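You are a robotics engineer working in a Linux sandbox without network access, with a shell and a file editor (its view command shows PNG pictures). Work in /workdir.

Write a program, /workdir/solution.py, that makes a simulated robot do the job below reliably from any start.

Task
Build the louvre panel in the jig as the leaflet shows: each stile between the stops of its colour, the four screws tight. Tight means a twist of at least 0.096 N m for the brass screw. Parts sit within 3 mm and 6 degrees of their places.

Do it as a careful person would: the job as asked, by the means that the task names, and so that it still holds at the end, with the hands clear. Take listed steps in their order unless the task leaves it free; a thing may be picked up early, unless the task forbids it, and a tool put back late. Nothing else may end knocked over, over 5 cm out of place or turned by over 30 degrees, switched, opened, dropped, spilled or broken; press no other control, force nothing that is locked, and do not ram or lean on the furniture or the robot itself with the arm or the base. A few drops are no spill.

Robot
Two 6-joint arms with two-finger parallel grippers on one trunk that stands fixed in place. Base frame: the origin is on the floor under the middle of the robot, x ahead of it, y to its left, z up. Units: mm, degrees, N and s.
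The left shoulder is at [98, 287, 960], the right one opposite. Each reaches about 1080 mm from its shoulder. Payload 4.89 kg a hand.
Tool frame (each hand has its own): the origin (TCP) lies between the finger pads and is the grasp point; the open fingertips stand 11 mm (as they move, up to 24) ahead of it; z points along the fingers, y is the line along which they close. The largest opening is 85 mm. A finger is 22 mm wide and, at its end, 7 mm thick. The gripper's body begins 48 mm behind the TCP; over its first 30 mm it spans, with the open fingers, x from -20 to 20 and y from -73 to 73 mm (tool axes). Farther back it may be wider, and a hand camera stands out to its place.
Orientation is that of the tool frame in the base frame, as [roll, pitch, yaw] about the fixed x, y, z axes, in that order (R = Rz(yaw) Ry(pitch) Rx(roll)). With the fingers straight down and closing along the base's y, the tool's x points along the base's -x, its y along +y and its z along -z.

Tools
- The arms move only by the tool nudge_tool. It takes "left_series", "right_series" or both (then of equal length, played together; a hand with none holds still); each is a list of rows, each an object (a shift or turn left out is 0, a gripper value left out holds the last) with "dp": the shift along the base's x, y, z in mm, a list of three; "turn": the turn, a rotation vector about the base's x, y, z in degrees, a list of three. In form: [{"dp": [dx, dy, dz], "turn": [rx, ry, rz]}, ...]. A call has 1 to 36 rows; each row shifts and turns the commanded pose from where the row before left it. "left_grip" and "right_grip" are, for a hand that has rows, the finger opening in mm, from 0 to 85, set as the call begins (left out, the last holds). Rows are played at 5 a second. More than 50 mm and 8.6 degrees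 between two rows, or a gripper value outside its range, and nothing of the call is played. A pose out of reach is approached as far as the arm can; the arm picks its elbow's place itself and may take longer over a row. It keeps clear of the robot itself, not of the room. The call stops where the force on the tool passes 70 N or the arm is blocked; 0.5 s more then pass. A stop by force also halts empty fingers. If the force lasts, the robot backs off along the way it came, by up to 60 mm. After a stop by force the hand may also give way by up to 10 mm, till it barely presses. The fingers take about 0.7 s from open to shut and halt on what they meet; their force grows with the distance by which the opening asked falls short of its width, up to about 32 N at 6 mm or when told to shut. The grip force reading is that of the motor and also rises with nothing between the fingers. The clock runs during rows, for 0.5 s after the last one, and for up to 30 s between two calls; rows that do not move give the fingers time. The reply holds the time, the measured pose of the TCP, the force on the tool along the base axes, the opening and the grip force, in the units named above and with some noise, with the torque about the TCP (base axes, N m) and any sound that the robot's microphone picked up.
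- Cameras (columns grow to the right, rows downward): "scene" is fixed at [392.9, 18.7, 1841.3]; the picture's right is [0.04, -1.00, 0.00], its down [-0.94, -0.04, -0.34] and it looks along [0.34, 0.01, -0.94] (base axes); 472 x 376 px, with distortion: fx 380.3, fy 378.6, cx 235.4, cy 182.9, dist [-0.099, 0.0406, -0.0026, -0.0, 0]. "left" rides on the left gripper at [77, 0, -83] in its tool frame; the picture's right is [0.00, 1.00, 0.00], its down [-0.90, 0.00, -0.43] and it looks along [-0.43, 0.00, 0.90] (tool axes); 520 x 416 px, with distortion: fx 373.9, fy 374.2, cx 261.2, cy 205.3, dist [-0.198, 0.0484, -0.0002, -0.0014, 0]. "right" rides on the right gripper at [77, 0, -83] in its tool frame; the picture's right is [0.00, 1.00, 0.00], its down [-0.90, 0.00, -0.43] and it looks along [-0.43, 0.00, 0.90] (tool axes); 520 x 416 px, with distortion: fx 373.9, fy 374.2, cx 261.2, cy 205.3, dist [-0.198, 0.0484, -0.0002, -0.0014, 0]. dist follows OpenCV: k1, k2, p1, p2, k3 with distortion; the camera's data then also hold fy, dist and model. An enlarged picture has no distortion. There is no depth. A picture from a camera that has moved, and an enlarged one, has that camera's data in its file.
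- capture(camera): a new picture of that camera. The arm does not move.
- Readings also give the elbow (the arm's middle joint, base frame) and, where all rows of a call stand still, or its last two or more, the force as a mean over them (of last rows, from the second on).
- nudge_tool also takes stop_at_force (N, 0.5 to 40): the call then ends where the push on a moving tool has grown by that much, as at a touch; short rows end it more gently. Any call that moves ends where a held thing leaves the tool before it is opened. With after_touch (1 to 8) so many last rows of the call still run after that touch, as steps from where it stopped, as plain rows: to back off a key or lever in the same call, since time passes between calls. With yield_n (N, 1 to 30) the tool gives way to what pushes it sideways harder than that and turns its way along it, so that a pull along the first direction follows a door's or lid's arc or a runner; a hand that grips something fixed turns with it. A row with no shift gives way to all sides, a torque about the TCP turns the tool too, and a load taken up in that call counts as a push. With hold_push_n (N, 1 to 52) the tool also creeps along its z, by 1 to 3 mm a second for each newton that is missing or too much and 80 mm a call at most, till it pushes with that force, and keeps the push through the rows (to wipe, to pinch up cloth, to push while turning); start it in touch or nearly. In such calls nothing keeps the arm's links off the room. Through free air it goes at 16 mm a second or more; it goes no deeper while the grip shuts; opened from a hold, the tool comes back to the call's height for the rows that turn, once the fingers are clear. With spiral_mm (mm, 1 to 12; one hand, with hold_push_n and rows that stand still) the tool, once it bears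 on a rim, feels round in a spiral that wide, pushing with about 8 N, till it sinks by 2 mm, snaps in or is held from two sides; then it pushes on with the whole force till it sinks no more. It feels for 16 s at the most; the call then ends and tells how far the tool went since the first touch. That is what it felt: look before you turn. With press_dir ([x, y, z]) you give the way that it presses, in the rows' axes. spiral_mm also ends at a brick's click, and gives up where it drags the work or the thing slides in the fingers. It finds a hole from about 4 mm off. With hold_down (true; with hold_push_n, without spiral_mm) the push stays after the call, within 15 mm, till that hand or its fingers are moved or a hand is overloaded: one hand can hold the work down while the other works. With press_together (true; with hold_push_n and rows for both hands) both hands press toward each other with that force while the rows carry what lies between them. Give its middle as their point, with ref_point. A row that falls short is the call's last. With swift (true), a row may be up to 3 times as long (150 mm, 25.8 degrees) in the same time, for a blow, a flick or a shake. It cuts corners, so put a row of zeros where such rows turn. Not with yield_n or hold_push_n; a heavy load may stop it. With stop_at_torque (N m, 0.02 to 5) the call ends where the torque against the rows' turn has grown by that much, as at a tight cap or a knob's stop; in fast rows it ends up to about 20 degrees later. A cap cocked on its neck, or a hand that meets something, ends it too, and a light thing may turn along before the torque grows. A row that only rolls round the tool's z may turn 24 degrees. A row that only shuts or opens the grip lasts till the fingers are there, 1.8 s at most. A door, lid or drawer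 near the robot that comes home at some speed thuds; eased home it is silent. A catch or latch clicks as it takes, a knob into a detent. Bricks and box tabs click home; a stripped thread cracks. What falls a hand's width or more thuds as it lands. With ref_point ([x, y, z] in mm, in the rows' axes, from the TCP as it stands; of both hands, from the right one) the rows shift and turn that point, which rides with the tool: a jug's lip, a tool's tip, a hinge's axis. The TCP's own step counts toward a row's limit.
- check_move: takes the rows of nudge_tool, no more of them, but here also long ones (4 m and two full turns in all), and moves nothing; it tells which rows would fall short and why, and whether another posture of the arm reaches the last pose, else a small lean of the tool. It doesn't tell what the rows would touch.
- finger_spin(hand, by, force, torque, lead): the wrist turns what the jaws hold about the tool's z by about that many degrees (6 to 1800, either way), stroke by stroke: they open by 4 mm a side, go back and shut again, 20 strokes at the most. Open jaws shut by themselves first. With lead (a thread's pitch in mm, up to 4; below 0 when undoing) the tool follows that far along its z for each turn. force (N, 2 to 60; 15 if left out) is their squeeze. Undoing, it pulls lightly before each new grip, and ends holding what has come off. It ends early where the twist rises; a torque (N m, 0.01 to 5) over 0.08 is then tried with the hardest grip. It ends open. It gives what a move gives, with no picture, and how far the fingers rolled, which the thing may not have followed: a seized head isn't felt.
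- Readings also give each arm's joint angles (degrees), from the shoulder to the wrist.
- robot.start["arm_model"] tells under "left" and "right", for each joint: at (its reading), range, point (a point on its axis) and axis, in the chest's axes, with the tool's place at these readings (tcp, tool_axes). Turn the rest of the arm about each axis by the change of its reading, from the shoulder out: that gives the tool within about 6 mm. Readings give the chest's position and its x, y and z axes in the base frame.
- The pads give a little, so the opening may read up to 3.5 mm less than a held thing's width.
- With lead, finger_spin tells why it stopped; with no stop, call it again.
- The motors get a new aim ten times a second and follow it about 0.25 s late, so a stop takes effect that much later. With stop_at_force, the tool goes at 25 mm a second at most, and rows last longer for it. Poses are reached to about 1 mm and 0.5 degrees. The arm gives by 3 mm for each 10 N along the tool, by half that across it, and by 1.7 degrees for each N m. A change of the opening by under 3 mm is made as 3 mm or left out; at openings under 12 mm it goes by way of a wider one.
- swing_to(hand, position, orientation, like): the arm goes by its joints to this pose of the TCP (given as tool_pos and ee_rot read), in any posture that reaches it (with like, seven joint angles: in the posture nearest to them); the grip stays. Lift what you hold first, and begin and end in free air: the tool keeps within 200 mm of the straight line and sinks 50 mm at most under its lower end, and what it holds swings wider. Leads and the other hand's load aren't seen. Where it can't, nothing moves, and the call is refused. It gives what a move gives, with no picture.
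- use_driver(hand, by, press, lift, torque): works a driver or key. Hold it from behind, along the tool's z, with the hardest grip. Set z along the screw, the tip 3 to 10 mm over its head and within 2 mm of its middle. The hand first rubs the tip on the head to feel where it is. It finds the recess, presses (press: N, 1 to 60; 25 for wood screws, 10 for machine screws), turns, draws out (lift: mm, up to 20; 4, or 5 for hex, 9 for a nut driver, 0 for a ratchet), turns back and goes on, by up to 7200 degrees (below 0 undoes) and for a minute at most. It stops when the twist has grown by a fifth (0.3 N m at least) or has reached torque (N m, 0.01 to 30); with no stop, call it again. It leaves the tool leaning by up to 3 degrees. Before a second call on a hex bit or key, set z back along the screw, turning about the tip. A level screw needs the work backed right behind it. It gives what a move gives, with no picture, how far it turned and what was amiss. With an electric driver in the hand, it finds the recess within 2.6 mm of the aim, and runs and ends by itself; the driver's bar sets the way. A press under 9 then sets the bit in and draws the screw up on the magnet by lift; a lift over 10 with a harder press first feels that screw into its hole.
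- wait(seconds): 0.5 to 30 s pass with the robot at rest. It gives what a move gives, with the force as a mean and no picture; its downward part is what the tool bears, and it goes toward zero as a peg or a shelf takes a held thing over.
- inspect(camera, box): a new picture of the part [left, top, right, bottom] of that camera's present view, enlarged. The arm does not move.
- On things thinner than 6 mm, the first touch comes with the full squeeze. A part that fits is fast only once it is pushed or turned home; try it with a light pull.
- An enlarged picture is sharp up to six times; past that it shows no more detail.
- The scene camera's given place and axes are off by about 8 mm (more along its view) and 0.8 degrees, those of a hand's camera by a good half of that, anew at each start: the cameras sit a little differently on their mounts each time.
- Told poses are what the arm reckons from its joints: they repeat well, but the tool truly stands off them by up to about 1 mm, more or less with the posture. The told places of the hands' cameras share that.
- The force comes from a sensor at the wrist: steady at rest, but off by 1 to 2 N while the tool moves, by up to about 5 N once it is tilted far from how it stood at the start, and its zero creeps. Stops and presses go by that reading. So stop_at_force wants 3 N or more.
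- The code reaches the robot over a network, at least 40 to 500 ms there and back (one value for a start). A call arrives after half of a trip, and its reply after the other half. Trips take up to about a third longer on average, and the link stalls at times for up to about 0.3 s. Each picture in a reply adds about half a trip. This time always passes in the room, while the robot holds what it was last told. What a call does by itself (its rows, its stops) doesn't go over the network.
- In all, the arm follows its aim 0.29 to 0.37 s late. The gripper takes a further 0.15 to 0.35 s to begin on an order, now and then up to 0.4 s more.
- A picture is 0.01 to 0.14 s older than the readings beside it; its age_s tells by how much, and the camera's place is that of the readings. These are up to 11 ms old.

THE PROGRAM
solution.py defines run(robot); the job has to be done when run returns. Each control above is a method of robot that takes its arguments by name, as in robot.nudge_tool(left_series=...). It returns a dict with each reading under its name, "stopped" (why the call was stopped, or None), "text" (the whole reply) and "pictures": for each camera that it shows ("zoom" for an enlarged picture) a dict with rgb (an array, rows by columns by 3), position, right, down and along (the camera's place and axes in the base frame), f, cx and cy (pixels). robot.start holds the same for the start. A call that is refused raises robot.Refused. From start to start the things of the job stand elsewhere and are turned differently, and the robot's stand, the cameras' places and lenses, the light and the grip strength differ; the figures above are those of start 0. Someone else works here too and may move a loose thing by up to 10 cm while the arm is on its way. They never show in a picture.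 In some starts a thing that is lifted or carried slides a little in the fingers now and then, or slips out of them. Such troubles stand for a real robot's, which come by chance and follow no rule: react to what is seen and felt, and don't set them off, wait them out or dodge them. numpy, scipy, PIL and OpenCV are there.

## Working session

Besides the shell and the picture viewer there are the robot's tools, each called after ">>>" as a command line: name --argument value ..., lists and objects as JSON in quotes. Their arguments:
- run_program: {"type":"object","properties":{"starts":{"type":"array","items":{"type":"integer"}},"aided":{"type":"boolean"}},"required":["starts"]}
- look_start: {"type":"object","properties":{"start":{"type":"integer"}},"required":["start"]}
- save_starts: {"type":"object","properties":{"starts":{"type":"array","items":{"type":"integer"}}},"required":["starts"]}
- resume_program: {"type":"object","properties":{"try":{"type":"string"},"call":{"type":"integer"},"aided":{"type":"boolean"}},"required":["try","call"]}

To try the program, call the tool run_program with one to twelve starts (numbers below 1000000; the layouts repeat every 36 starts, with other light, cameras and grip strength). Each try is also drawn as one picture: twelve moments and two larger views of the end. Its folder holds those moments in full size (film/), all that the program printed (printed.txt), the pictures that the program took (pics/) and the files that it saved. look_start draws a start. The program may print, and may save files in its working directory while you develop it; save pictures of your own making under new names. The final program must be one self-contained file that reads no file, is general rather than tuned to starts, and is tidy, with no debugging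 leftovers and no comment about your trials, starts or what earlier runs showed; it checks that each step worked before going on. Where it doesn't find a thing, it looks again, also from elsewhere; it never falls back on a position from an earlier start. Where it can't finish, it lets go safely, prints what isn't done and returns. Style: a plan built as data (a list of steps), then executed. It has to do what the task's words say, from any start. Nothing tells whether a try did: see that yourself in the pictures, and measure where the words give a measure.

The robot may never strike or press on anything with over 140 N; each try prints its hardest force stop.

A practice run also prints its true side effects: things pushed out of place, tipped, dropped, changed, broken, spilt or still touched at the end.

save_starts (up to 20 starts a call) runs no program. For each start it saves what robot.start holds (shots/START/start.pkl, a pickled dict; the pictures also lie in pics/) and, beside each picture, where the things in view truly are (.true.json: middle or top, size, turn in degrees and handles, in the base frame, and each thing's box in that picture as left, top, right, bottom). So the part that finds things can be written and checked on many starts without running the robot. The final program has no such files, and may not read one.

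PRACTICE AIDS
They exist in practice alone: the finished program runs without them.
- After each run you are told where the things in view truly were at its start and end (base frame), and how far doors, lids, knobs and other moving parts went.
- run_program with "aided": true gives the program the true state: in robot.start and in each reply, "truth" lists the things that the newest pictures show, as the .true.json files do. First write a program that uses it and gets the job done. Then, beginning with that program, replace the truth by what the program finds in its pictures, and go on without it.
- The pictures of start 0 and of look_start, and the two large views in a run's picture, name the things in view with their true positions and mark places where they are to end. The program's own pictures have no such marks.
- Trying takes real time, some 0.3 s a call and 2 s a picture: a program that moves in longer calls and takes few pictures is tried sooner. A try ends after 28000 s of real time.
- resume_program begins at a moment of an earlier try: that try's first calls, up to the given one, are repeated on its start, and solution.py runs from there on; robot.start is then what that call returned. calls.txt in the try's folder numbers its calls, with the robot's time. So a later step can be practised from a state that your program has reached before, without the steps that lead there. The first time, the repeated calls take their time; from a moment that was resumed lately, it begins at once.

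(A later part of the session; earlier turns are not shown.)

```bash
cd /workdir && cat src/40_arms* src/45_hand* src/50_shop*
```

```text
# ---------------------------------------------------------------- reach and clearance

SIDE = {"left": 1, "right": -1}
UPPER_ARM, FOREARM, SIDESTEP, WRIST, HAND = 425.0, 392.0, 134.1, 100.0, 242.1
JOINT_LOW = np.array([-160, -85, 9, -60, 25, -168])  # the joints' ranges, less a margin
JOINT_HIGH = np.array([160, 105, 150, 200, 155, 168])


def shoulder(side):
    return np.array([60.0, 420.0 * SIDE[side], 960.0])


def heading(side, point):
    """The direction in which an arm reaches out to a point."""
    return np.degrees(np.arctan2(*(point[:2] - shoulder(side)[:2])[::-1]))


def joints_for(side, poses):
    """The six joint angles for each tool pose, with the elbow up. Out of reach, the elbow is at zero."""
    m, poses = SIDE[side], np.reshape(poses, (-1, 4, 4))
    z = poses[:, :3, 2]
    wrist = poses[:, :3, 3] - HAND * z - shoulder(side)
    radius = np.maximum(np.hypot(wrist[:, 0], wrist[:, 1]), SIDESTEP)
    bearing = np.arctan2(wrist[:, 1], wrist[:, 0]) + m * np.arcsin(SIDESTEP / radius)
    out, across = arm_plane(bearing)
    axis = np.cross(z, across)
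    axis /= np.maximum(np.linalg.norm(axis, axis=1, keepdims=True), 1e-9)
    ahead, up = np.sum((wrist - WRIST * axis) * out, 1), (wrist - WRIST * axis)[:, 2]
    elbow = np.arccos(np.clip((ahead ** 2 + up ** 2 - UPPER_ARM ** 2 - FOREARM ** 2) / (2 * UPPER_ARM * FOREARM), -1, 1))
    lift = np.arctan2(ahead, up) - np.arctan2(FOREARM * np.sin(elbow), UPPER_ARM + FOREARM * np.cos(elbow))
    dip = np.arctan2(-axis[:, 2], np.sum(axis * out, 1))
    swing = np.pi / 2 + m * np.arcsin(np.clip(np.sum(z * across, 1), -1, 1))
    roll = -m * np.arctan2(np.sum(poses[:, :3, 1] * axis, 1), -np.sum(poses[:, :3, 0] * axis, 1))
    return np.degrees(np.stack([-m * bearing, lift, elbow, lift + elbow - dip, swing, roll], 1))


def arm_plane(bearing):
    c, s = np.cos(bearing), np.sin(bearing)
    return np.stack([c, s, 0 * c], 1), np.stack([-s, c, 0 * c], 1)


def arm_at(side, joints):
    """For each set of joint angles, the tool's pose and the middles of balls that cover the arm."""
    m, up = SIDE[side], np.array([0.0, 0.0, 1.0])
    q = np.radians(np.reshape(joints, (-1, 6))).T[:, :, None]
    out, across = arm_plane(-m * q[0, :, 0])
    bend, dip = q[1] + q[2], q[1] + q[2] - q[3]
    elbow = shoulder(side) + UPPER_ARM * (np.sin(q[1]) * out + np.cos(q[1]) * up) - m * 7 * across
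    knuckle = elbow + FOREARM * (np.sin(bend) * out + np.cos(bend) * up)
    axis = np.cos(dip) * out - np.sin(dip) * up
    corner = knuckle - m * (SIDESTEP - 7) * across
    wrist = corner + WRIST * axis
    z = np.sin(q[4]) * np.cross(across, axis) - m * np.cos(q[4]) * across
    x = -np.cos(q[5]) * axis - m * np.sin(q[5]) * np.cross(axis, z)
    poses = np.tile(np.eye(4), (len(z), 1, 1))
    poses[:, :3] = np.stack([x, np.cross(z, x), z, wrist + HAND * z], 2)
    links = [(elbow, knuckle, 11), (knuckle + m * 16 * across, corner, 5), (corner - 20 * axis, wrist, 4)]
    return poses, np.stack([a + (b - a) * k for a, b, n in links for k in np.linspace(0, 1, n)], 1)


ARM_RADII = np.r_[np.linspace(62, 50, 11), np.full(9, 50.0)]


def hand_balls(gap):
    """Balls (x, y, z, radius) that cover the hand at this opening, in the tool frame."""
    tip, half = fingertip(gap), gap / 2
    balls = [(0, 0, z, 44) for z in range(-135, -271, -27)]
    balls += [(28 * np.cos(a), 28 * np.sin(a), -108, 15) for a in np.arange(8) * np.pi / 4]
    balls += [(-45, 0, -95, 19), (-45, 0, -114, 19), (83, 0, -101, 27), (55, 0, -120, 14)]
    for s in (-1, 1):
        balls += [(x, s * (half + 3.75), tip - 3.75 - 7 * k, 3.75) for x in (-7.25, 0, 7.25) for k in range(5)]
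        balls += [(x, s * (half + y), tip - back, 4) for x in (-3, 3) for y, back in ((6, 14), (9, 22), (10, 30))]
        balls += [(x, s * (half + 9), tip - 45, 9) for x in (-11, 0, 11)]
        knee, hip = np.array([half + 27, tip - 50]), np.array([53 + 0.14 * gap, -62 - 0.3 * gap])
        balls += [(x, s * y, z, 11) for x in (-5, 5) for y, z in np.linspace(knee, hip, 4)]
        balls += [(0, s * 14, -68, 21), (0, s * 30, -80, 21)]
    return np.array(balls, float)


def gaps_to(points, radii, things):
    """For each row of balls, the least gap to the boxes of these (shape, pose) pairs."""
    least = np.full(len(points), 99.0)
    low, high = points.min(1) - radii.max(), points.max(1) + radii.max()
    for shape, T in things:
        corners = apply(T, list(itertools.product(*zip(shape.low.min(0), shape.high.max(0)))))
        rows = np.all((low < corners.max(0) + 40) & (high > corners.min(0) - 40), 1)
        if rows.any():
            local = apply(inverse(T), points[rows]).astype(np.float32)
            for a, b in zip(shape.low, shape.high):
                beyond = np.abs(local - ((a + b) / 2).astype(np.float32)) - ((b - a) / 2).astype(np.float32)
                gap = np.linalg.norm(np.maximum(beyond, 0), axis=2) + np.minimum(beyond.max(2), 0) - radii
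                least[rows] = np.minimum(least[rows], gap.min(1))
    return least


# ---------------------------------------------------------------- a hand and its camera

NO_WAY = 100.0  # the price of a pose that the hand cannot take


class Trouble(Exception):
    """Something did not go as planned; the step looks again and tries anew."""


class Hand:
    def __init__(self, robot, side, world):
        self.robot, self.side, self.world = robot, side, world
        self.other = None
        self.mount = np.eye(4)  # how far the camera is off its told place
        self.tint = np.ones(3)  # the gains that take out its colour cast
        self.jig = None  # the jig's pose as this hand sees it
        self.held = None  # the name of what the hand holds
        self.load = None  # its shape, and its pose in the tool frame
        self.random = np.random.default_rng(0)
        self.read(robot.start)
        self.aim = self.pose  # the commanded pose

    def read(self, reply):
        self.pose = shift(*reply[f"{self.side}_tool_pos"])
        self.pose[:3, :3] = Rotation.from_euler("xyz", reply[f"{self.side}_ee_rot"], degrees=True).as_matrix()
        self.gap = float(reply[f"{self.side}_finger_gap"])
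        self.force = np.array(reply.get(f"{self.side}_mean force", reply[f"{self.side}_ft_force"]), float)
        self.torque = np.array(reply[f"{self.side}_torque"], float)
        self.reply = reply

    # ---- moving

    def play(self, poses, grip=None, **options):
        """Runs through these poses, one a row. Tells whether a force stopped it."""
        for first in range(0, len(poses), 36):
            rows = []
            for T in poses[first:first + 36]:
                dp, dr = difference(self.aim, T)
                rows.append({"dp": dp.tolist(), "turn": dr.tolist()})
                self.aim = T
            if grip is not None:
                options[f"{self.side}_grip"] = float(grip)
            self.read(self.robot.nudge_tool(**{f"{self.side}_series": rows}, **options))
            if self.reply["stopped"] or "hold_push_n" in options or "yield_n" in options:
                self.aim = self.pose
            if self.reply["stopped"]:
                return True
        return False

    def line(self, goal, step=30.0, **options):
        return self.play(between(self.aim, goal, step, 6.0), **options)

    def feel(self, goal, force, step=4.0, **options):
        """Goes slowly toward the goal. Tells whether it met something."""
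        return self.line(goal, step, stop_at_force=force, **options)

    def rest(self, seconds=0.5):
        self.read(self.robot.wait(seconds=seconds))

    def grip(self, opening):
        self.play([self.aim] * 3, opening)

    def release(self, opening):
        self.grip(opening)
        self.held = self.load = None

    def settle(self, goal):
        """The arm takes aims in steps of 1 mm and 0.5 degrees. Goes to the step nearest to the goal."""
        for _ in range(3):
            dp, dr = difference(self.pose, goal)
            dp, dr = np.round(dp) * (np.abs(dp) > 0.62), np.round(2 * dr) / 2 * (np.abs(dr) > 0.32)
            if not dp.any() and not dr.any():
                break
            if self.line(moved(self.aim, dp, dr), 5):
                raise Trouble(f"the {self.side} hand met something")

    def slide(self, dp, force, step=4.0):
        """Goes slowly by whole millimetres. Tells whether it met something."""
        return self.feel(moved(self.aim, np.round(dp)), force, step)

    # ---- planning

    def balls(self, joints, gap, load):
        poses, arm = arm_at(self.side, joints)
        hand = hand_balls(gap)
        if load is not None:
            hand = np.vstack([hand, np.c_[apply(load[1], load[0].skin), np.zeros(len(load[0].skin))]])
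        points = np.einsum("nij,mj->nmi", poses[:, :3, :3], hand[:, :3]) + poses[:, None, :3, 3]
        return (points, hand[:, 3]), (arm, ARM_RADII)

    def room_at(self, joints, gap=None, load=None, skip=()):
        """The least gap to anything at each set of joint angles; far below zero if out of reach."""
        room = np.full(len(joints), -99.0)
        rows = np.all((joints > JOINT_LOW) & (joints < JOINT_HIGH), 1)
        if not rows.any():
            return room
        things = self.world.things(skip)
        if self.other.load and not {"other hand", "other load"} & set(skip):
            things.append((self.other.load[0], self.other.pose @ self.other.load[1]))
        groups = self.balls(joints[rows], self.gap if gap is None else gap, load)
        room[rows] = np.min([gaps_to(points, radii, things) for points, radii in groups], 0)
        if "other hand" not in skip:
            theirs = self.other.balls(joints_for(self.other.side, self.other.pose), self.other.gap, None)
            for (points, radii), (spots, sizes) in itertools.product(groups, theirs):
                big, large = radii > 10, sizes > 10
                apart = np.linalg.norm(points[:, big, None] - spots[:, None, large], axis=3)
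                room[rows] = np.minimum(room[rows], (apart - radii[big, None] - sizes[large]).min((1, 2)) - 5)
        return room

    def room(self, poses, gap=None, load=None, skip=()):
        return self.room_at(joints_for(self.side, poses), gap, load, skip)

    def price(self, poses, gap, skip=(), rise=60.0):
        """What speaks against each pose: little room at it or above it, or an arm at full stretch."""
        skip = (*skip, "other hand")
        room = np.minimum(self.room(poses, gap, skip=skip), self.room(shift(z=rise) @ poses, gap, skip=skip))
        stretch = np.maximum(25 - joints_for(self.side, poses)[:, 2], 0) / 4
        return stretch + 4 * np.clip(2 - room, 0, 3) + 0.3 * np.clip(8 - room, 0, 6) + NO_WAY * (room < -0.5)

    def route(self, goal, gap):
        """Joint angles along a free way to the goal, over one or two waypoints if need be."""
        start, end = joints_for(self.side, [self.aim, goal])
        start, gap = np.clip(start, JOINT_LOW + 0.1, JOINT_HIGH - 0.1), max(gap, self.gap)
        ends = self.room_at(np.array([start, end]), gap, self.load)

        def leg(a, b):
            way = np.linspace(a, b, int(np.abs((b - a) * [1, 1, 1, 0.5, 0.5, 0.3]).max()) + 2)
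            need = np.full(len(way), 14.0)
            for spot, room in zip((start, end), ends):
                need = np.minimum(need, room - 1 + 1.5 * np.abs(way - spot).max(1))
            return way if np.all(self.room_at(way, gap, self.load) >= need) else None

        way = leg(start, end)
        if way is not None:
            return way
        ahead, behind = [], []
        for attempt in range(250):
            wild = min(1.0, attempt / 60)
            share = self.random.choice([0.0, 0.5, 1.0, self.random.random()])
            base = arm_at(self.side, start + share * (end - start))[0][0]
            lift = [-self.random.uniform(0, 30 + 220 * wild), self.random.normal(0, 90 * wild),
                    self.random.uniform(20, 70 + 130 * wild)]
            via = joints_for(self.side, moved(base, lift, self.random.normal(0, 12 * wild, 3)))[0]
            if self.room_at(via[None], gap, self.load)[0] < 16:
                continue
            first, last = leg(start, via), leg(via, end)
            if first is not None and last is not None:
                return np.vstack([first, last])
            pairs = [(first, b) for b in behind[-4:] if first is not None]
            pairs += [(a, last) for a in ahead[-4:] if last is not None]
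            for a, b in pairs:
                middle = leg(a[-1], b[0])
                if middle is not None:
                    return np.vstack([a, middle, b])
            ahead += [first] if first is not None else []
            behind += [last] if last is not None else []
        raise Trouble(f"no free way for the {self.side} hand")

    def travel(self, goal, grip=None):
        """Goes to the goal by a free way, easing in and out."""
        if distance(self.aim, self.pose)[0] > 2.5:
            self.aim = self.pose
        if max(distance(self.aim, goal)) < 0.1 and abs((self.gap if grip is None else grip) - self.gap) < 3:
            return
        joints = self.route(goal, self.gap if grip is None else grip)
        poses = arm_at(self.side, joints)[0]
        step, angle = (32.0, 6.0) if self.load else (42.0, 7.5)
        moves = np.array([distance(a, b) for a, b in zip(poses, poses[1:])]) / [step, angle]
        run = np.r_[0, np.cumsum(moves.max(1) + 1e-6)]
        speeds = np.r_[0.35, 0.7, np.ones(max(0, int(np.ceil(run[-1] - 2.1)))), 0.7, 0.35]
        marks = np.cumsum(speeds) * run[-1] / speeds.sum()
        rows = arm_at(self.side, np.stack([np.interp(marks, run, q) for q in joints.T], 1))[0]
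        rows = between(self.aim, rows[0], 45, 8) + list(rows[1:-1]) + [goal]
        if self.play(rows, grip) or distance(self.pose, goal)[0] > 5:
            raise Trouble(f"the {self.side} hand was held up on its way")

    # ---- looking

    def view(self, picture):
        view = View(picture, self.gap, self.mount, self.tint)
        if self.load:
            view.blinds.append((self.load[0], view.tool @ self.load[1]))
        return view

    def look(self):
        self.rest()
        return self.view(self.robot.capture(camera=self.side)["pictures"][self.side])

    def zoom(self, view, point, times):
        """An enlarged picture round a point, from where this view was taken."""
        half = view.size / 2 / times
        middle = np.clip(view.project(point), half, view.size - half)
        box = [int(v) for v in (*(middle - half), *(middle + half))]
        return self.view(self.robot.inspect(camera=self.side, box=box)["pictures"]["zoom"])

    def lookouts(self, target, far, yaw=0.0, tilt=20.0, turns=(0,)):
        """Free tool poses that put the target in the picture's clear part, those nearest the wish first."""
        options, clear = [], unit([0.42 if self.load else 0.0, -0.08, 1])
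        for dy, dt, scale in itertools.product(turns, (0, 8, 16, 26, 36), (1.0, 0.85, 1.2)):
            camera = turn(z=yaw + dy) @ turn(y=25.48 - tilt - dt) @ FINGERS_DOWN @ LENS
            camera[:3, 3] = target - camera[:3, :3] @ clear * far * scale
            options.append((abs((dy + 90) % 180 - 90) / 3 + abs(yaw + dy) / 30 + dt + 60 * abs(scale - 1), camera @ inverse(LENS)))
        poses = np.array([T for _, T in sorted(options, key=lambda option: option[0])])
        return poses[self.room(poses, 85.0, self.load) > 14]

    def look_at(self, target, far, yaw=0.0, tilt=20.0, turns=(0, -20, 20, -40, 40), grip=85.0):
        poses = self.lookouts(np.asarray(target, float), far, yaw, tilt, turns)
        if not len(poses):
            raise Trouble(f"the {self.side} hand finds no place to look from")
        self.travel(poses[0], None if self.load else grip)
        return self.look()


class World:
    """Where the things are, as far as is known."""

    def __init__(self):
        self.shapes, self.poses = {}, {}
        self.put("bench", Shape([], [[(560, 1500), (-900, 900), (BENCH - 50, BENCH)]]), np.eye(4))

    def put(self, name, shape, T):
        self.shapes[name], self.poses[name] = shape, T

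    def drop(self, name):
        self.poses.pop(name, None)

    def refit(self, name, views, slack):
        """Brings a thing's pose up to date. Tells whether it is still about where it was."""
        shape = self.shapes[name]
        fit = Fit(shape, self.poses[name], views, slack, self.things(skip=(name,)))
        note("refit", name, fit.share, fit.support, fit.pose, np.r_[difference(self.poses[name], fit.pose)])  # dev
        if fit.share < 0.55 or (fit.share < 0.8 and fit.support < 0.35):
            return False
        self.poses[name] = fit.pose
        for floor in (BENCH, PLATE):
            z = floor - shape.low[:, 2].min()
            if abs(fit.pose[2, 3] - z) < 2.5 and tilt_of(fit.pose) < 1.0 and shape.size[2] > 12:
                self.poses[name] = flat(*fit.pose[:2, 3], z, yaw_of(fit.pose))
        return True

    def things(self, skip=()):
        return [(self.shapes[name], T) for name, T in self.poses.items() if name not in skip]


# ---------------------------------------------------------------- getting to know the bench

WOODWORK = ["red stile", "blue stile", "rail 1", "rail 2", "bead 1", "bead 2"]
SLATS = [f"slat {k}" for k in range(1, 7)]
GLANCES = [(0, 0), (70, 90), (-70, -90), (-70, 110), (90, -70)]  # where a search looks instead, try by try


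class Shop:
    """The two hands and what they know of the bench."""

    def __init__(self, robot):
        self.robot, self.world = robot, World()
        self.left, self.right = Hand(robot, "left", self.world), Hand(robot, "right", self.world)
        self.left.other, self.right.other = self.right, self.left
        self.seated = set()  # the names of the parts that are in their places
        self.misses = {}  # how far a part was off its place the last time
        self.block_in_use = True  # whether screws are left in the screw block
        self.driver_home = None  # where the driver stood
        self.tries = 0  # how often the present step has failed

    def spot(self, x, y, z=0.0):
        """A point given in the jig's frame."""
        return apply(self.right.jig, (x, y, z))

    def park(self, hand):
        hand.travel(shift(520, 400 * SIDE[hand.side], 1080) @ FINGERS_DOWN, None if hand.load else 85.0)

    def set_up(self):
        """Finds the jig and calibrates both hand cameras on it."""
        world = self.world
        world.put("unknown", block((700, 1500), (-900, 900), (BENCH, BENCH + 260)), np.eye(4))
        self.park(self.left)
        for centre in ((800, 0), (800, -200), (800, 150), (700, 0)):
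            share, jig, _ = find_jig(self.right.look_at((*centre, PLATE), 420), centre)
            if share > 0.6:
                break
        else:
            raise Trouble("the jig is not to be seen")
        self.right.jig = jig
        world.put("unknown", block((-250, 600), (-900, 900), (0, 55)), jig)
        world.put("jig", JIG, jig)
        world.put("wall", block((-900, 700), (670, 900), (-800, 1000)), jig)
        world.put("leaflet", block((150, 500), (-330, 330), (0, 260)), jig)
        world.put("tools", block((-150, 200), (430, 620), (0, 220)), jig)
        for hand in (self.right, self.left):
            self.calibrate(hand)
            self.park(hand)
        world.put("jig", JIG, self.right.jig)
        world.drop("unknown")
        views = [self.left.look_at(self.spot(120, 250), 400), self.right.look_at(self.spot(120, -130), 400)]
        (score, foot), = Plan(views, BENCH, self.spot(250, 0), (200, 450)).scan(LEAFLET_FOOT, range(-40, 41, 2), 1)
        note("leaflet", score, foot)  # dev
        if score > 0.6:
            world.put("leaflet", block((-3, 150), (-235, 235), (0, 335)), foot @ turn(y=35))

    def calibrate(self, hand):
        jig, pictures = self.right.jig, []
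        for x, y, yaw, far, gap in ((0, 0, 0, 350, 85), (-20, 110, -60, 260, 35), (-20, -110, -60, 260, 55),
                                    (-20, -110, 60, 260, 20), (-20, 110, 60, 260, 45)):
            pictures.append(hand.look_at(apply(jig, (x, y, 10)), far, yaw, grip=gap))
        _, jig, along = fit_jig(pictures[0], jig)
        for view in pictures:
            view.pose = view.told @ shift(z=along)
        hand.mount, hand.jig, quality = calibrate(pictures, jig)
        note("calibrated", hand.side, hand.mount, hand.jig, quality)  # dev
        if quality < 0.75:
            raise Trouble(f"the {hand.side} camera does not agree with the jig")
        hand.tint = hand.tint * tint_from(pictures[0], hand.jig)

    def overview(self, hand, spots, far=420):
        """Views of these spots of the bench; each new try looks from a little elsewhere."""
        self.park(hand.other)
        dx, dy = GLANCES[self.tries % len(GLANCES)]
        views = [hand.look_at(self.spot(x + dx, min(y + dy, 480)), far) for x, y in spots]
        [keep("survey", view) for view in views]  # dev
        return views

    def search(self, names, views, centre, half):
        """Finds anew those of the named things that are neither in their places nor in a hand."""
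        world = self.world
        loose = [name for name in names if name not in {*self.seated, self.left.held, self.right.held}]
        last = {name: world.poses.pop(name) for name in loose if name in world.poses}
        for kind, group in itertools.groupby(loose, kind_of):
            group = list(group)
            others = world.things(skip=("bench", "leaflet", "wall", "tools"))
            found = kind.search(views, self.spot(*centre), half, others, len(group), [last[n] for n in group if n in last])
            moves = [[min(distance(last[name], T)[0], 150) if name in last else 150 + rank for T in found]
                     for rank, name in enumerate(group)]
            for row, column in zip(*linear_sum_assignment(moves)):
                world.put(group[row], kind.shape, found[column])
                note("found", group[row], found[column])  # dev

    def survey_woodwork(self):
        views = self.overview(self.right, [(20, -20), (20, -290), (20, -540)])
        self.search(WOODWORK, views, (40, -260), (300, 500))
        return views

    def survey_supplies(self):
        """Finds what stands to the left of the jig: the drivers in their block, the slats, the screw block."""
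        world = self.world
        views = self.overview(self.left, [(0, 290), (90, 460)])
        if self.left.held != "driver":
            views.append(self.left.look_at(self.spot(60, 500, 200), 300, tilt=25))
            self.search(["driver"], views, (50, 480), (240, 200))
        if "driver" in world.poses:
            top = world.poses["driver"]
            guesses = [flat(*top[:2, 3], BENCH, yaw_of(top) + yaw) @ shift(-HOLDER) for yaw in (0, 180)]
            fit = max((Fit(TOOL_BLOCK, T, views, (5, 5, 0, 0, 0, 12), [(DRIVER, top)]) for T in guesses), key=lambda fit: fit.share)
            note("tool block", fit.share, fit.pose)  # dev
            if fit.share > 0.55:
                world.drop("tools")
                world.put("tool block", TOOL_BLOCK, fit.pose)
                world.put("hand driver", block((-19, 19), (-19, 19), (70, 198)), fit.pose @ shift(-HOLDER))
        self.search([*SLATS, "comb", "screw block"], views, (50, 330), (330, 300))

    def free_spots(self, views, length, width, centre, half):
        """Poses on the bench where a bar of this size lies on nothing else."""
        plan = Plan(views, BENCH, self.spot(*centre), half, 3.0)
        pattern = [("green", 1, [around(length, width)])]
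        return [T for score, T in plan.scan(pattern, range(0, 180, 15), 12, 25.0) if score > 0.93]
```

```bash
cd /workdir && cat src/55_woodwork* src/60_slats*
```

```text
# ---------------------------------------------------------------- picking up and setting down

def grasp_pose(width, low, offset, tilt, flip):
    """The tool's pose in a part's frame: across its y, leaning along it, the pads' lowest corner at height low."""
    lean = np.radians(tilt)
    anchor = shift(offset, 0, low + 8 * np.cos(lean) + 11 * abs(np.sin(lean)))
    return anchor @ turn(z=flip) @ turn(y=-tilt) @ FINGERS_DOWN @ shift(z=8 - fingertip(width))


def choose_grasp(hand, name, options, seats, rise=60.0):
    """Of (cost, width, grasp) options, the best one where the part is and at some seat: (width, opening, grasp)."""
    best = NO_WAY, None
    for width in sorted({option[1] for option in options}):
        costs, _, grasps = (np.array(part) for part in zip(*[option for option in options if option[1] == width]))
        if len(seats):
            costs = costs + np.min([hand.price(seat @ grasps, width + 4, (name,), rise) for seat in seats], 0)
        for spare, extra in ((10, 0.0), (5, 1.5)):
            total = costs + extra + hand.price(hand.world.poses[name] @ grasps, width + spare, (name,), rise)
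            if total.min() < best[0]:
                best = total.min(), (width, width + spare, grasps[total.argmin()])
    note("grasp", name, best[0], *(best[1] or ()))  # dev
    return best[1]


def take(hand, name, choice, slack, rise=60.0, touch=False):
    """Grips a thing as chosen, after a last look from above, and lifts it. With touch, feels for the bench first."""
    if choice is None:
        raise Trouble(f"there is no way to grip the {name}")
    world, (width, opening, grasp) = hand.world, choice
    hand.travel(above(world.poses[name] @ grasp, rise), opening)
    view = hand.look()
    keep("hover " + name, view, T=world.poses[name])  # dev
    if not world.refit(name, [view], slack):
        raise Trouble(f"the {name} has been moved")
    goal = world.poses[name] @ grasp
    hand.settle(above(goal, rise))
    met = hand.slide((0, 0, 4 * touch - rise), 6.0)
    if touch and not met:
        hand.slide((0, 0, -7), 3.0, 1.0)
    if met or distance(hand.pose, goal)[0] > 3.5:
        hand.line(above(hand.aim, rise))
        raise Trouble(f"the fingers met something beside the {name}")
    hand.grip(0)
    note("gripped", hand.gap, hand.force, np.r_[difference(goal, hand.pose)])  # dev
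    if abs(hand.gap - width) > 3.5:
        hand.grip(max(opening, hand.gap + 5))
        hand.line(above(hand.aim, rise), 15)
        raise Trouble(f"the fingers did not close on the {name}")
    hand.held, hand.load = name, (world.shapes[name], inverse(hand.pose) @ world.poses[name])
    world.drop(name)
    if hand.line(above(hand.aim, 15), 5) or hand.line(above(hand.aim, rise - 15), 15):
        raise Trouble(f"the {name} did not come up")


def fit_slid(shape, T, tool, views, slack):
    """The fit of a thing in the fingers of a tool at this pose. If need be, it is sought further down between the pads."""
    best = Fit(shape, T, views, slack)
    if min(best.share, best.support) < 0.75:
        across = tool[:3, 1]
        down = unit(across * across[2] - (0, 0, 1.001))
        for sag, swing in itertools.product((0, 5, 10, 15, 20), (0, -8, 8, -16, 16)):
            fit = Fit(shape, moved(tool, sag * down, swing * across) @ inverse(tool) @ T, views, slack)
            if fit.share + fit.support > best.share + best.support + 0.05:
                best = fit
    return best


def check_load(hand, view, slack):
    """Brings the load's pose in the fingers up to date from a view of the hand's own camera."""
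    shape, held = hand.load
    fit = fit_slid(shape, view.tool @ held, view.tool, [view], slack)
    keep("load " + hand.held, view, T=fit.pose)  # dev
    note("load", hand.gap, fit.share, fit.support, np.r_[difference(view.tool @ held, fit.pose)])  # dev
    if fit.share < 0.5:
        raise Trouble(f"the {hand.held} has shifted in the fingers")
    hand.load = shape, inverse(view.tool) @ fit.pose
    view.blinds[1] = shape, fit.pose


def best_seat(hand, seats, rise=60.0):
    """The number of the seat that the hand reaches best with its load."""
    prices = hand.price(np.array(seats) @ inverse(hand.load[1]), hand.gap + 4, rise=rise)
    if prices.min() >= NO_WAY:
        raise Trouble(f"the {hand.held} cannot be brought to its place as it is held")
    return prices.argmin()


def lower(hand, goal, shifts, near=2.2):
    """Lowers the load to the goal, and shifts it a little wherever it is held up. Tells whether it got there."""
    for dp in (None, *shifts):
        if dp is not None:
            hand.line(above(hand.aim, 3), 3)
            hand.settle(moved(goal, (*dp[:2], hand.pose[2, 3] - goal[2, 3])))
        for _ in range(2):
            short = hand.pose[2, 3] - goal[2, 3]
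            met = short > 7 and hand.slide((0, 0, 5 - short), 6.0, 3.0)
            met = met or hand.slide((0, 0, goal[2, 3] - 4 - hand.pose[2, 3]), 6.0, 1.0)
            note("down", dp, met, hand.force, hand.torque, np.r_[difference(goal, hand.pose)])  # dev
            if hand.pose[2, 3] - goal[2, 3] < near:
                return True
    return False


def leave(hand, rise=60.0):
    """Lets go of the load where it stands, and rises from it."""
    shape, held = hand.load
    hand.world.put(hand.held, shape, hand.pose @ held)
    hand.release(hand.gap + 6)
    hand.line(above(hand.aim, rise), 15)


def set_down(hand, seats):
    """Sets the load down gently, at the best of these poses."""
    goal = seats[best_seat(hand, seats)] @ inverse(hand.load[1])
    hand.travel(above(goal, 60))
    if not hand.slide((0, 0, -52), 4.0):
        hand.slide((0, 0, -14), 3.0, 1.0)
    leave(hand)


# ---------------------------------------------------------------- stiles, rails and beads

def pick_woodwork(shop, name, seats):
    hand, world, kind = shop.right, shop.world, kind_of(name)
    if shop.tries or name not in world.poses:
        shop.survey_woodwork()
    if name not in world.poses:
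        raise Trouble(f"the {name} is not to be seen")
    T = world.poses[name]
    view = hand.look_at(T[:3, 3], 270, (yaw_of(T) + 180) % 180 - 90, 15, (0, 180, -180, -30, 30, -60, 60, -90, 90))
    keep("pre " + name, view, T=T)  # dev
    if not world.refit(name, [view], kind.slack):
        raise Trouble(f"the {name} is not where it was")
    if kind.shape is BEAD:
        world.poses[name] = bead_way_round(world.poses[name], view)
    length, width, height = kind.shape.size
    options = [(abs(tilt) / 8 + abs(offset) / 12 + rank * 2.5, width, grasp_pose(width, height / 2 - depth, offset, tilt, flip))
               for rank, depth in enumerate([height - 0.9] if height < 12 else [25, 18, 12])
               for flip in (0, 180) for tilt in range(-40, 41, 8) for offset in np.linspace(-0.16, 0.16, 5) * length]
    take(hand, name, choose_grasp(hand, name, options, seats), (1.5, 3, 1, 0.3, 0.3, 1))


def clear_jig(shop):
    """Looks for the woodwork, and moves what lies on the jig to the bench."""
    world = shop.world
    while True:
        views = shop.survey_woodwork()
        jig = inverse(shop.right.jig)
        for name in (name for name in WOODWORK if name in world.poses):
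            if np.all(np.abs(apply(jig @ world.poses[name], world.shapes[name].skin)[:, :2]) < (118, 150), 1).any():
                break
        else:
            return
        length, width, height = world.shapes[name].size
        seats = [T @ flat(0, 0, height / 2, yaw) for yaw in (0, 180)
                 for T in shop.free_spots(views, length + 10, width + 16, (0, -200), (260, 420))]
        if not seats:
            raise Trouble(f"there is no room on the bench for the {name}")
        pick_woodwork(shop, name, seats)
        set_down(shop.right, seats)


def between_stiles(shop, y, z):
    """The pose midway between the stiles as they lie, at y along the panel and z over the plate."""
    near, far = (apply(shop.world.poses[name], (x, 5, 0))[:2] for name, x in (("red stile", -y), ("blue stile", y)))
    return flat(*(near + far) / 2, PLATE + z, np.degrees(np.arctan2(*(far - near)[::-1])))


def stile_seats(shop, side):
    return [shop.right.jig @ flat(90 * side, 0, 18, 90 * side)]


def rail_seats(shop, side):
    return [between_stiles(shop, 120 * side, 18) @ turn(z=flip) for flip in (0, 180)]


def bead_seats(shop, side):
    return [shop.world.poses["blue stile" if side > 0 else "red stile"] @ shift(z=22)]


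def view_panel(shop, stiles=True):
    """Looks at the whole panel and, unless told not to, brings the stiles' poses up to date."""
    view = shop.right.look_at(shop.spot(0, 0, 30), 300)
    keep("panel", view)  # dev
    for name in sorted(shop.seated & {"red stile", "blue stile"}) if stiles else ():
        shop.world.refit(name, [view], (2, 1, 2, 0.2, 0.2, 0.5))
    return view


def panel_offset(shop, view):
    """How far off its known place the panel shows from here. What the hand holds shows just as far off."""
    world, offsets = shop.world, [(np.inf, np.zeros(3))]
    for name in ("red stile", "blue stile"):
        fit = Fit(world.shapes[name], world.poses[name], [view], (2, 1.5, 2, 0.3, 0.3, 0.2), world.things(skip=(name,)))
        note("offset", name, fit.share, fit.spread, difference(world.poses[name], fit.pose)[0])  # dev
        if fit.share > 0.6:
            offsets.append((fit.spread[0], difference(world.poses[name], fit.pose)[0]))
    return shift(*min(offsets, key=lambda offset: offset[0])[1])


def snug_down(hand, goal, along, out):
    """Lowers a stile or a bead a little inboard, then brings it against the jig's outer stops."""
    inboard = moved(goal, -2 * out)
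    hand.settle(above(inboard, hand.pose[2, 3] - goal[2, 3]))
    if not lower(hand, inboard, [1.5 * along, -1.5 * along, -out, 3 * along, -3 * along], 4.5):
        return False
    hand.line(above(hand.aim, 2), 2)
    hand.slide(5 * out, 3.0, 0.5)
    note("against", hand.force, np.r_[difference(goal, hand.pose)])  # dev
    return lower(hand, moved(goal, (*(hand.pose - goal)[:2, 3], 0)), [-out, out])


def miss_of(T, seat, reach):
    """How far a part's two ends, so far from its middle, are off their places."""
    ends = [(-reach, 0, 0), (reach, 0, 0)]
    return apply(T, ends) - apply(seat, ends)


def fit_woodwork(shop, name, seats_of, side):
    hand, world = shop.right, shop.world
    shop.park(shop.left)
    if hand.held != name:
        pick_woodwork(shop, name, seats_of(shop, side))
    way = best_seat(hand, seats_of(shop, side))
    hand.travel(above(seats_of(shop, side)[way] @ inverse(hand.load[1]), 62))
    view = hand.look()
    check_load(hand, view, (6, 0.4, 5, 0.4, 6, 0.4))
    seat = seats_of(shop, side)[way]
    along, out = seat[:3, 0], -seat[:3, 1]
    if seats_of is rail_seats:
        goal = panel_offset(shop, view) @ seat @ inverse(hand.load[1])
        hand.settle(above(goal, 62))
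        down = lower(hand, goal, [out, -out, 1.5 * along, -1.5 * along, 2 * out, -2 * out])
    else:
        goal = seat @ shift(-shop.misses.get(name, 0.0)) @ inverse(hand.load[1])
        down = snug_down(hand, goal, along, out)
    if not down:
        hand.line(above(hand.aim, 62 + goal[2, 3] - hand.pose[2, 3]), 10)
        raise Trouble(f"the {name} does not go down into its place")
    leave(hand)
    view = view_panel(shop, stiles=seats_of is not bead_seats)
    if not world.refit(name, [view], (4, 3, 2, 0.5, 1, 1.5)):
        raise Trouble(f"the {name} is not to be seen in its place")
    miss = miss_of(world.poses[name], seats_of(shop, side)[way], HOLE_X)
    note("MISS", name, miss.ravel())  # dev
    allowed = 1.5 + 0.15 * shop.tries if seats_of is bead_seats else 2.3
    if abs(miss.mean(0) @ along) > allowed or np.abs(miss).max() > 2.5:
        shop.misses[name] = shop.misses.get(name, 0.0) + np.clip(0.7 * miss.mean(0) @ along, -1, 1)
        raise Trouble(f"the {name} is not quite in its place")
    shop.seated.add(name)


# ---------------------------------------------------------------- slats
# The grooves slope so that only the right hand can follow them; the left one fetches the slats for it.

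SLAT_SLACK = (6, 4, 6, 1, 5, 1)
HALF_TURNS = [np.eye(4), turn(x=180), turn(y=180), turn(z=180)]  # those that leave a slat as it is


def pick_slat(shop, name):
    hand, world = shop.left, shop.world
    if shop.tries or name not in world.poses:
        shop.survey_supplies()
    if name not in world.poses:
        raise Trouble("no slat is to be seen")
    view = hand.look_at(world.poses[name][:3, 3], 250, (yaw_of(world.poses[name]) + 90) % 180 - 90, 15)
    keep("pre " + name, view)  # dev
    if not world.refit(name, [view], (4, 4, 1, 2, 0.3, 2)):
        raise Trouble("the slat is not where it was")
    options = [(abs(tilt - 30) / 8 + abs(offset - 52) / 12, 7.0, turn(z=flip) @ grasp_pose(7, -1, -offset, tilt, 0))
               for flip in (0, 180) for tilt in (24, 30, 38) for offset in (44, 52, 60)]
    take(hand, name, choose_grasp(hand, name, options, (), 50.0), (1.5, 2, 1, 1, 0.3, 1), 50.0)


def watch_load(hand, far, yaw, tilt):
    """The other hand's view of the slat in this hand, and the slat's pose in it."""
    guess = hand.pose @ hand.load[1]
    view = hand.other.look_at(guess[:3, 3], far, yaw, tilt, (0, 15, -15, 30, -30), grip=50.0)
    view.blinds.append((gripper_shape(hand.gap), hand.pose))
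    fit = fit_slid(SLAT, guess, hand.pose, [view], SLAT_SLACK)
    keep("watch", view, T=fit.pose)  # dev
    note("watch", fit.share, fit.support, np.r_[difference(np.eye(4), inverse(guess) @ fit.pose)])  # dev
    if fit.share < 0.55:
        raise Trouble(f"the slat has shifted in the {hand.side} hand")
    view.blinds.append((SLAT, fit.pose))
    return view, fit.pose


def meeting(shop):
    """Where over the jig to pass the slat on, and its pose in the left hand for that."""
    left, right = shop.left, shop.right
    helds = [T for T in (left.load[1] @ half for half in HALF_TURNS) if inverse(T)[0, 3] > 0]
    options = [(right.jig @ flat(x, y, 125, yaw) @ turn(x=roll), held)
               for x, y in ((-20, -20), (-50, 20)) for yaw in (90, 70, 110) for roll in range(-45, 46, 15) for held in helds]
    costs = np.arange(len(options)) * 0.01
    for hand, poses in ((left, [T @ inverse(held) for T, held in options]), (right, [T @ FINGERS_DOWN for T, _ in options])):
        poses = np.array(poses)
        costs += hand.price(poses, 50.0) + 10 * (1 + poses[:, 2, 2]) ** 2
    note("meeting", costs.min(), options[costs.argmin()][0])  # dev
    return options[costs.argmin()]


def hand_over(shop, depth):
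    """Passes the slat from the left hand to the right one, which grips it so deep."""
    left, right, name = shop.left, shop.right, shop.left.held
    shop.park(right)
    place, held = meeting(shop)
    left.load = SLAT, held
    left.travel(place @ inverse(held))
    _, slat = watch_load(left, 210, yaw_of(place) - 70, 45)
    left.load = SLAT, inverse(left.pose) @ slat
    goals = np.array([slat @ grasp_pose(7, 19 - depth, offset, 0, 0) for offset in (-20, -26, -32, -38)])
    goal = goals[np.minimum(right.room(goals, 22.0, skip=("other load",)), 5).argmax()]
    right.travel(goal @ shift(z=-36), 22.0)
    right.settle(goal @ shift(z=-36))
    if right.slide(goal[:3, 3] - right.pose[:3, 3], 4.0):
        right.line(right.aim @ shift(z=-36))
        raise Trouble("the right hand met the slat")
    right.settle(goal)
    right.grip(0)
    note("taken over", right.gap, right.force, right.torque, np.r_[difference(goal, right.pose)])  # dev
    if abs(right.gap - 7) > 3:
        right.grip(22)
        right.line(right.aim @ shift(z=-36))
        raise Trouble("the right hand did not get the slat")
    right.held, right.load = name, (SLAT, inverse(right.pose) @ slat)
    left.release(22)
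    left.line(left.aim @ shift(z=-60), 20)


def slide_down(hand, length, force):
    """Goes along the grooves by whole steps of the arm. Tells whether it met something."""
    steps = int(round(length / np.sqrt(2)))
    marks = [*range(2, abs(steps), 2), abs(steps)]
    return hand.play([moved(hand.aim, np.sign(steps) * k * np.array([0, 1, -1])) for k in marks], stop_at_force=force)


def sight_slat(shop):
    """Brings the slat's pose in the right hand up to date, as it shows against the panel.

    The left camera sees its face, and so how it has slid; the right one sees how it lies across its grooves."""
    hand = shop.right
    view, seen = watch_load(hand, 230, -90, 45)
    guess = hand.pose @ hand.load[1]
    (x, _, z), (_, pitch, _) = difference(np.eye(4), inverse(guess) @ inverse(panel_offset(shop, view)) @ seen)
    hand.load = SLAT, nudged(hand.load[1], (x, 0, z, 0, pitch, 0))
    view = hand.look()
    fit = Fit(SLAT, view.tool @ hand.load[1], [view], (0, 0.5, 0, 0, 0, 0.3))
    keep("load slat", view, T=fit.pose)  # dev
    across = (inverse(fit.pose) @ panel_offset(shop, view) @ fit.pose)[1, 3]
    note("sight", np.array([x, z, pitch]), fit.share, np.r_[difference(np.eye(4), inverse(view.tool @ hand.load[1]) @ fit.pose)], across)  # dev
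    hand.load = SLAT, inverse(view.tool) @ fit.pose
    return across


def fit_slat(shop, name, y, depth):
    hand, world = shop.right, shop.world

    def place():
        return between_stiles(shop, y, 19) @ turn(x=45)

    def short():
        return (inverse(seat) @ hand.pose @ hand.load[1])[2, 3]

    if hand.held != name:
        if shop.left.held != name:
            shop.park(hand)
            pick_slat(shop, name)
        hand_over(shop, depth)
    shop.park(shop.left)
    hand.travel(place() @ shift(z=66) @ inverse(hand.load[1]))
    for dx, dy in ((0, 0), (0, -0.8), (1, 0), (-1, 0), (0, 0.8), (1.8, -0.4), (-1.8, -0.4), (0, -1.6)):
        seat = place() @ shift(y=sight_slat(shop))
        goals = np.array([seat @ shift(dx, dy, z) @ inverse(hand.load[1]) for z in range(12, 55)])
        stop = 12 + np.argmax(hand.room(goals, 11.0) > 0.5)
        hand.line(goals[-1], 6)
        hand.settle(goals[-1])
        note("slat at", dx, dy, stop, (inverse(seat) @ hand.pose @ hand.load[1]))  # dev
        met = slide_down(hand, short() - stop, 4.0)
        left_to_go = short()
        note("slid", met, left_to_go, hand.force, hand.torque)  # dev
        if left_to_go < 29:
            break
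        slide_down(hand, left_to_go - 54, 15.0)
    else:
        raise Trouble("the slat does not enter its grooves")
    hand.release(11)
    slide_down(hand, -18, 15.0)
    push = seat @ shift(y=4) @ grasp_pose(0, 19, -10, 0, 0)
    hand.line(push @ shift(z=-left_to_go - 8), grip=0)
    met = slide_down(hand, left_to_go + 9, 5.0)
    note("pushed", met, (inverse(push) @ hand.pose)[:3, 3], hand.force)  # dev
    hand.line(hand.aim @ shift(z=-50), 15)
    shop.park(shop.left)
    view = view_panel(shop)
    world.put(name, SLAT, place())
    if not world.refit(name, [view], (2, 0.7, 5, 1.5, 1.5, 0.5)):
        raise Trouble("the slat is not to be seen in its grooves")
    miss = miss_of(world.poses[name], place(), 80)
    note("MISS", name, miss.ravel())  # dev
    if miss[:, 2].max() > 1.8 or np.linalg.norm(miss, axis=1).max() > 3.5:
        raise Trouble("the slat is not home")
    shop.seated.add(name)
```

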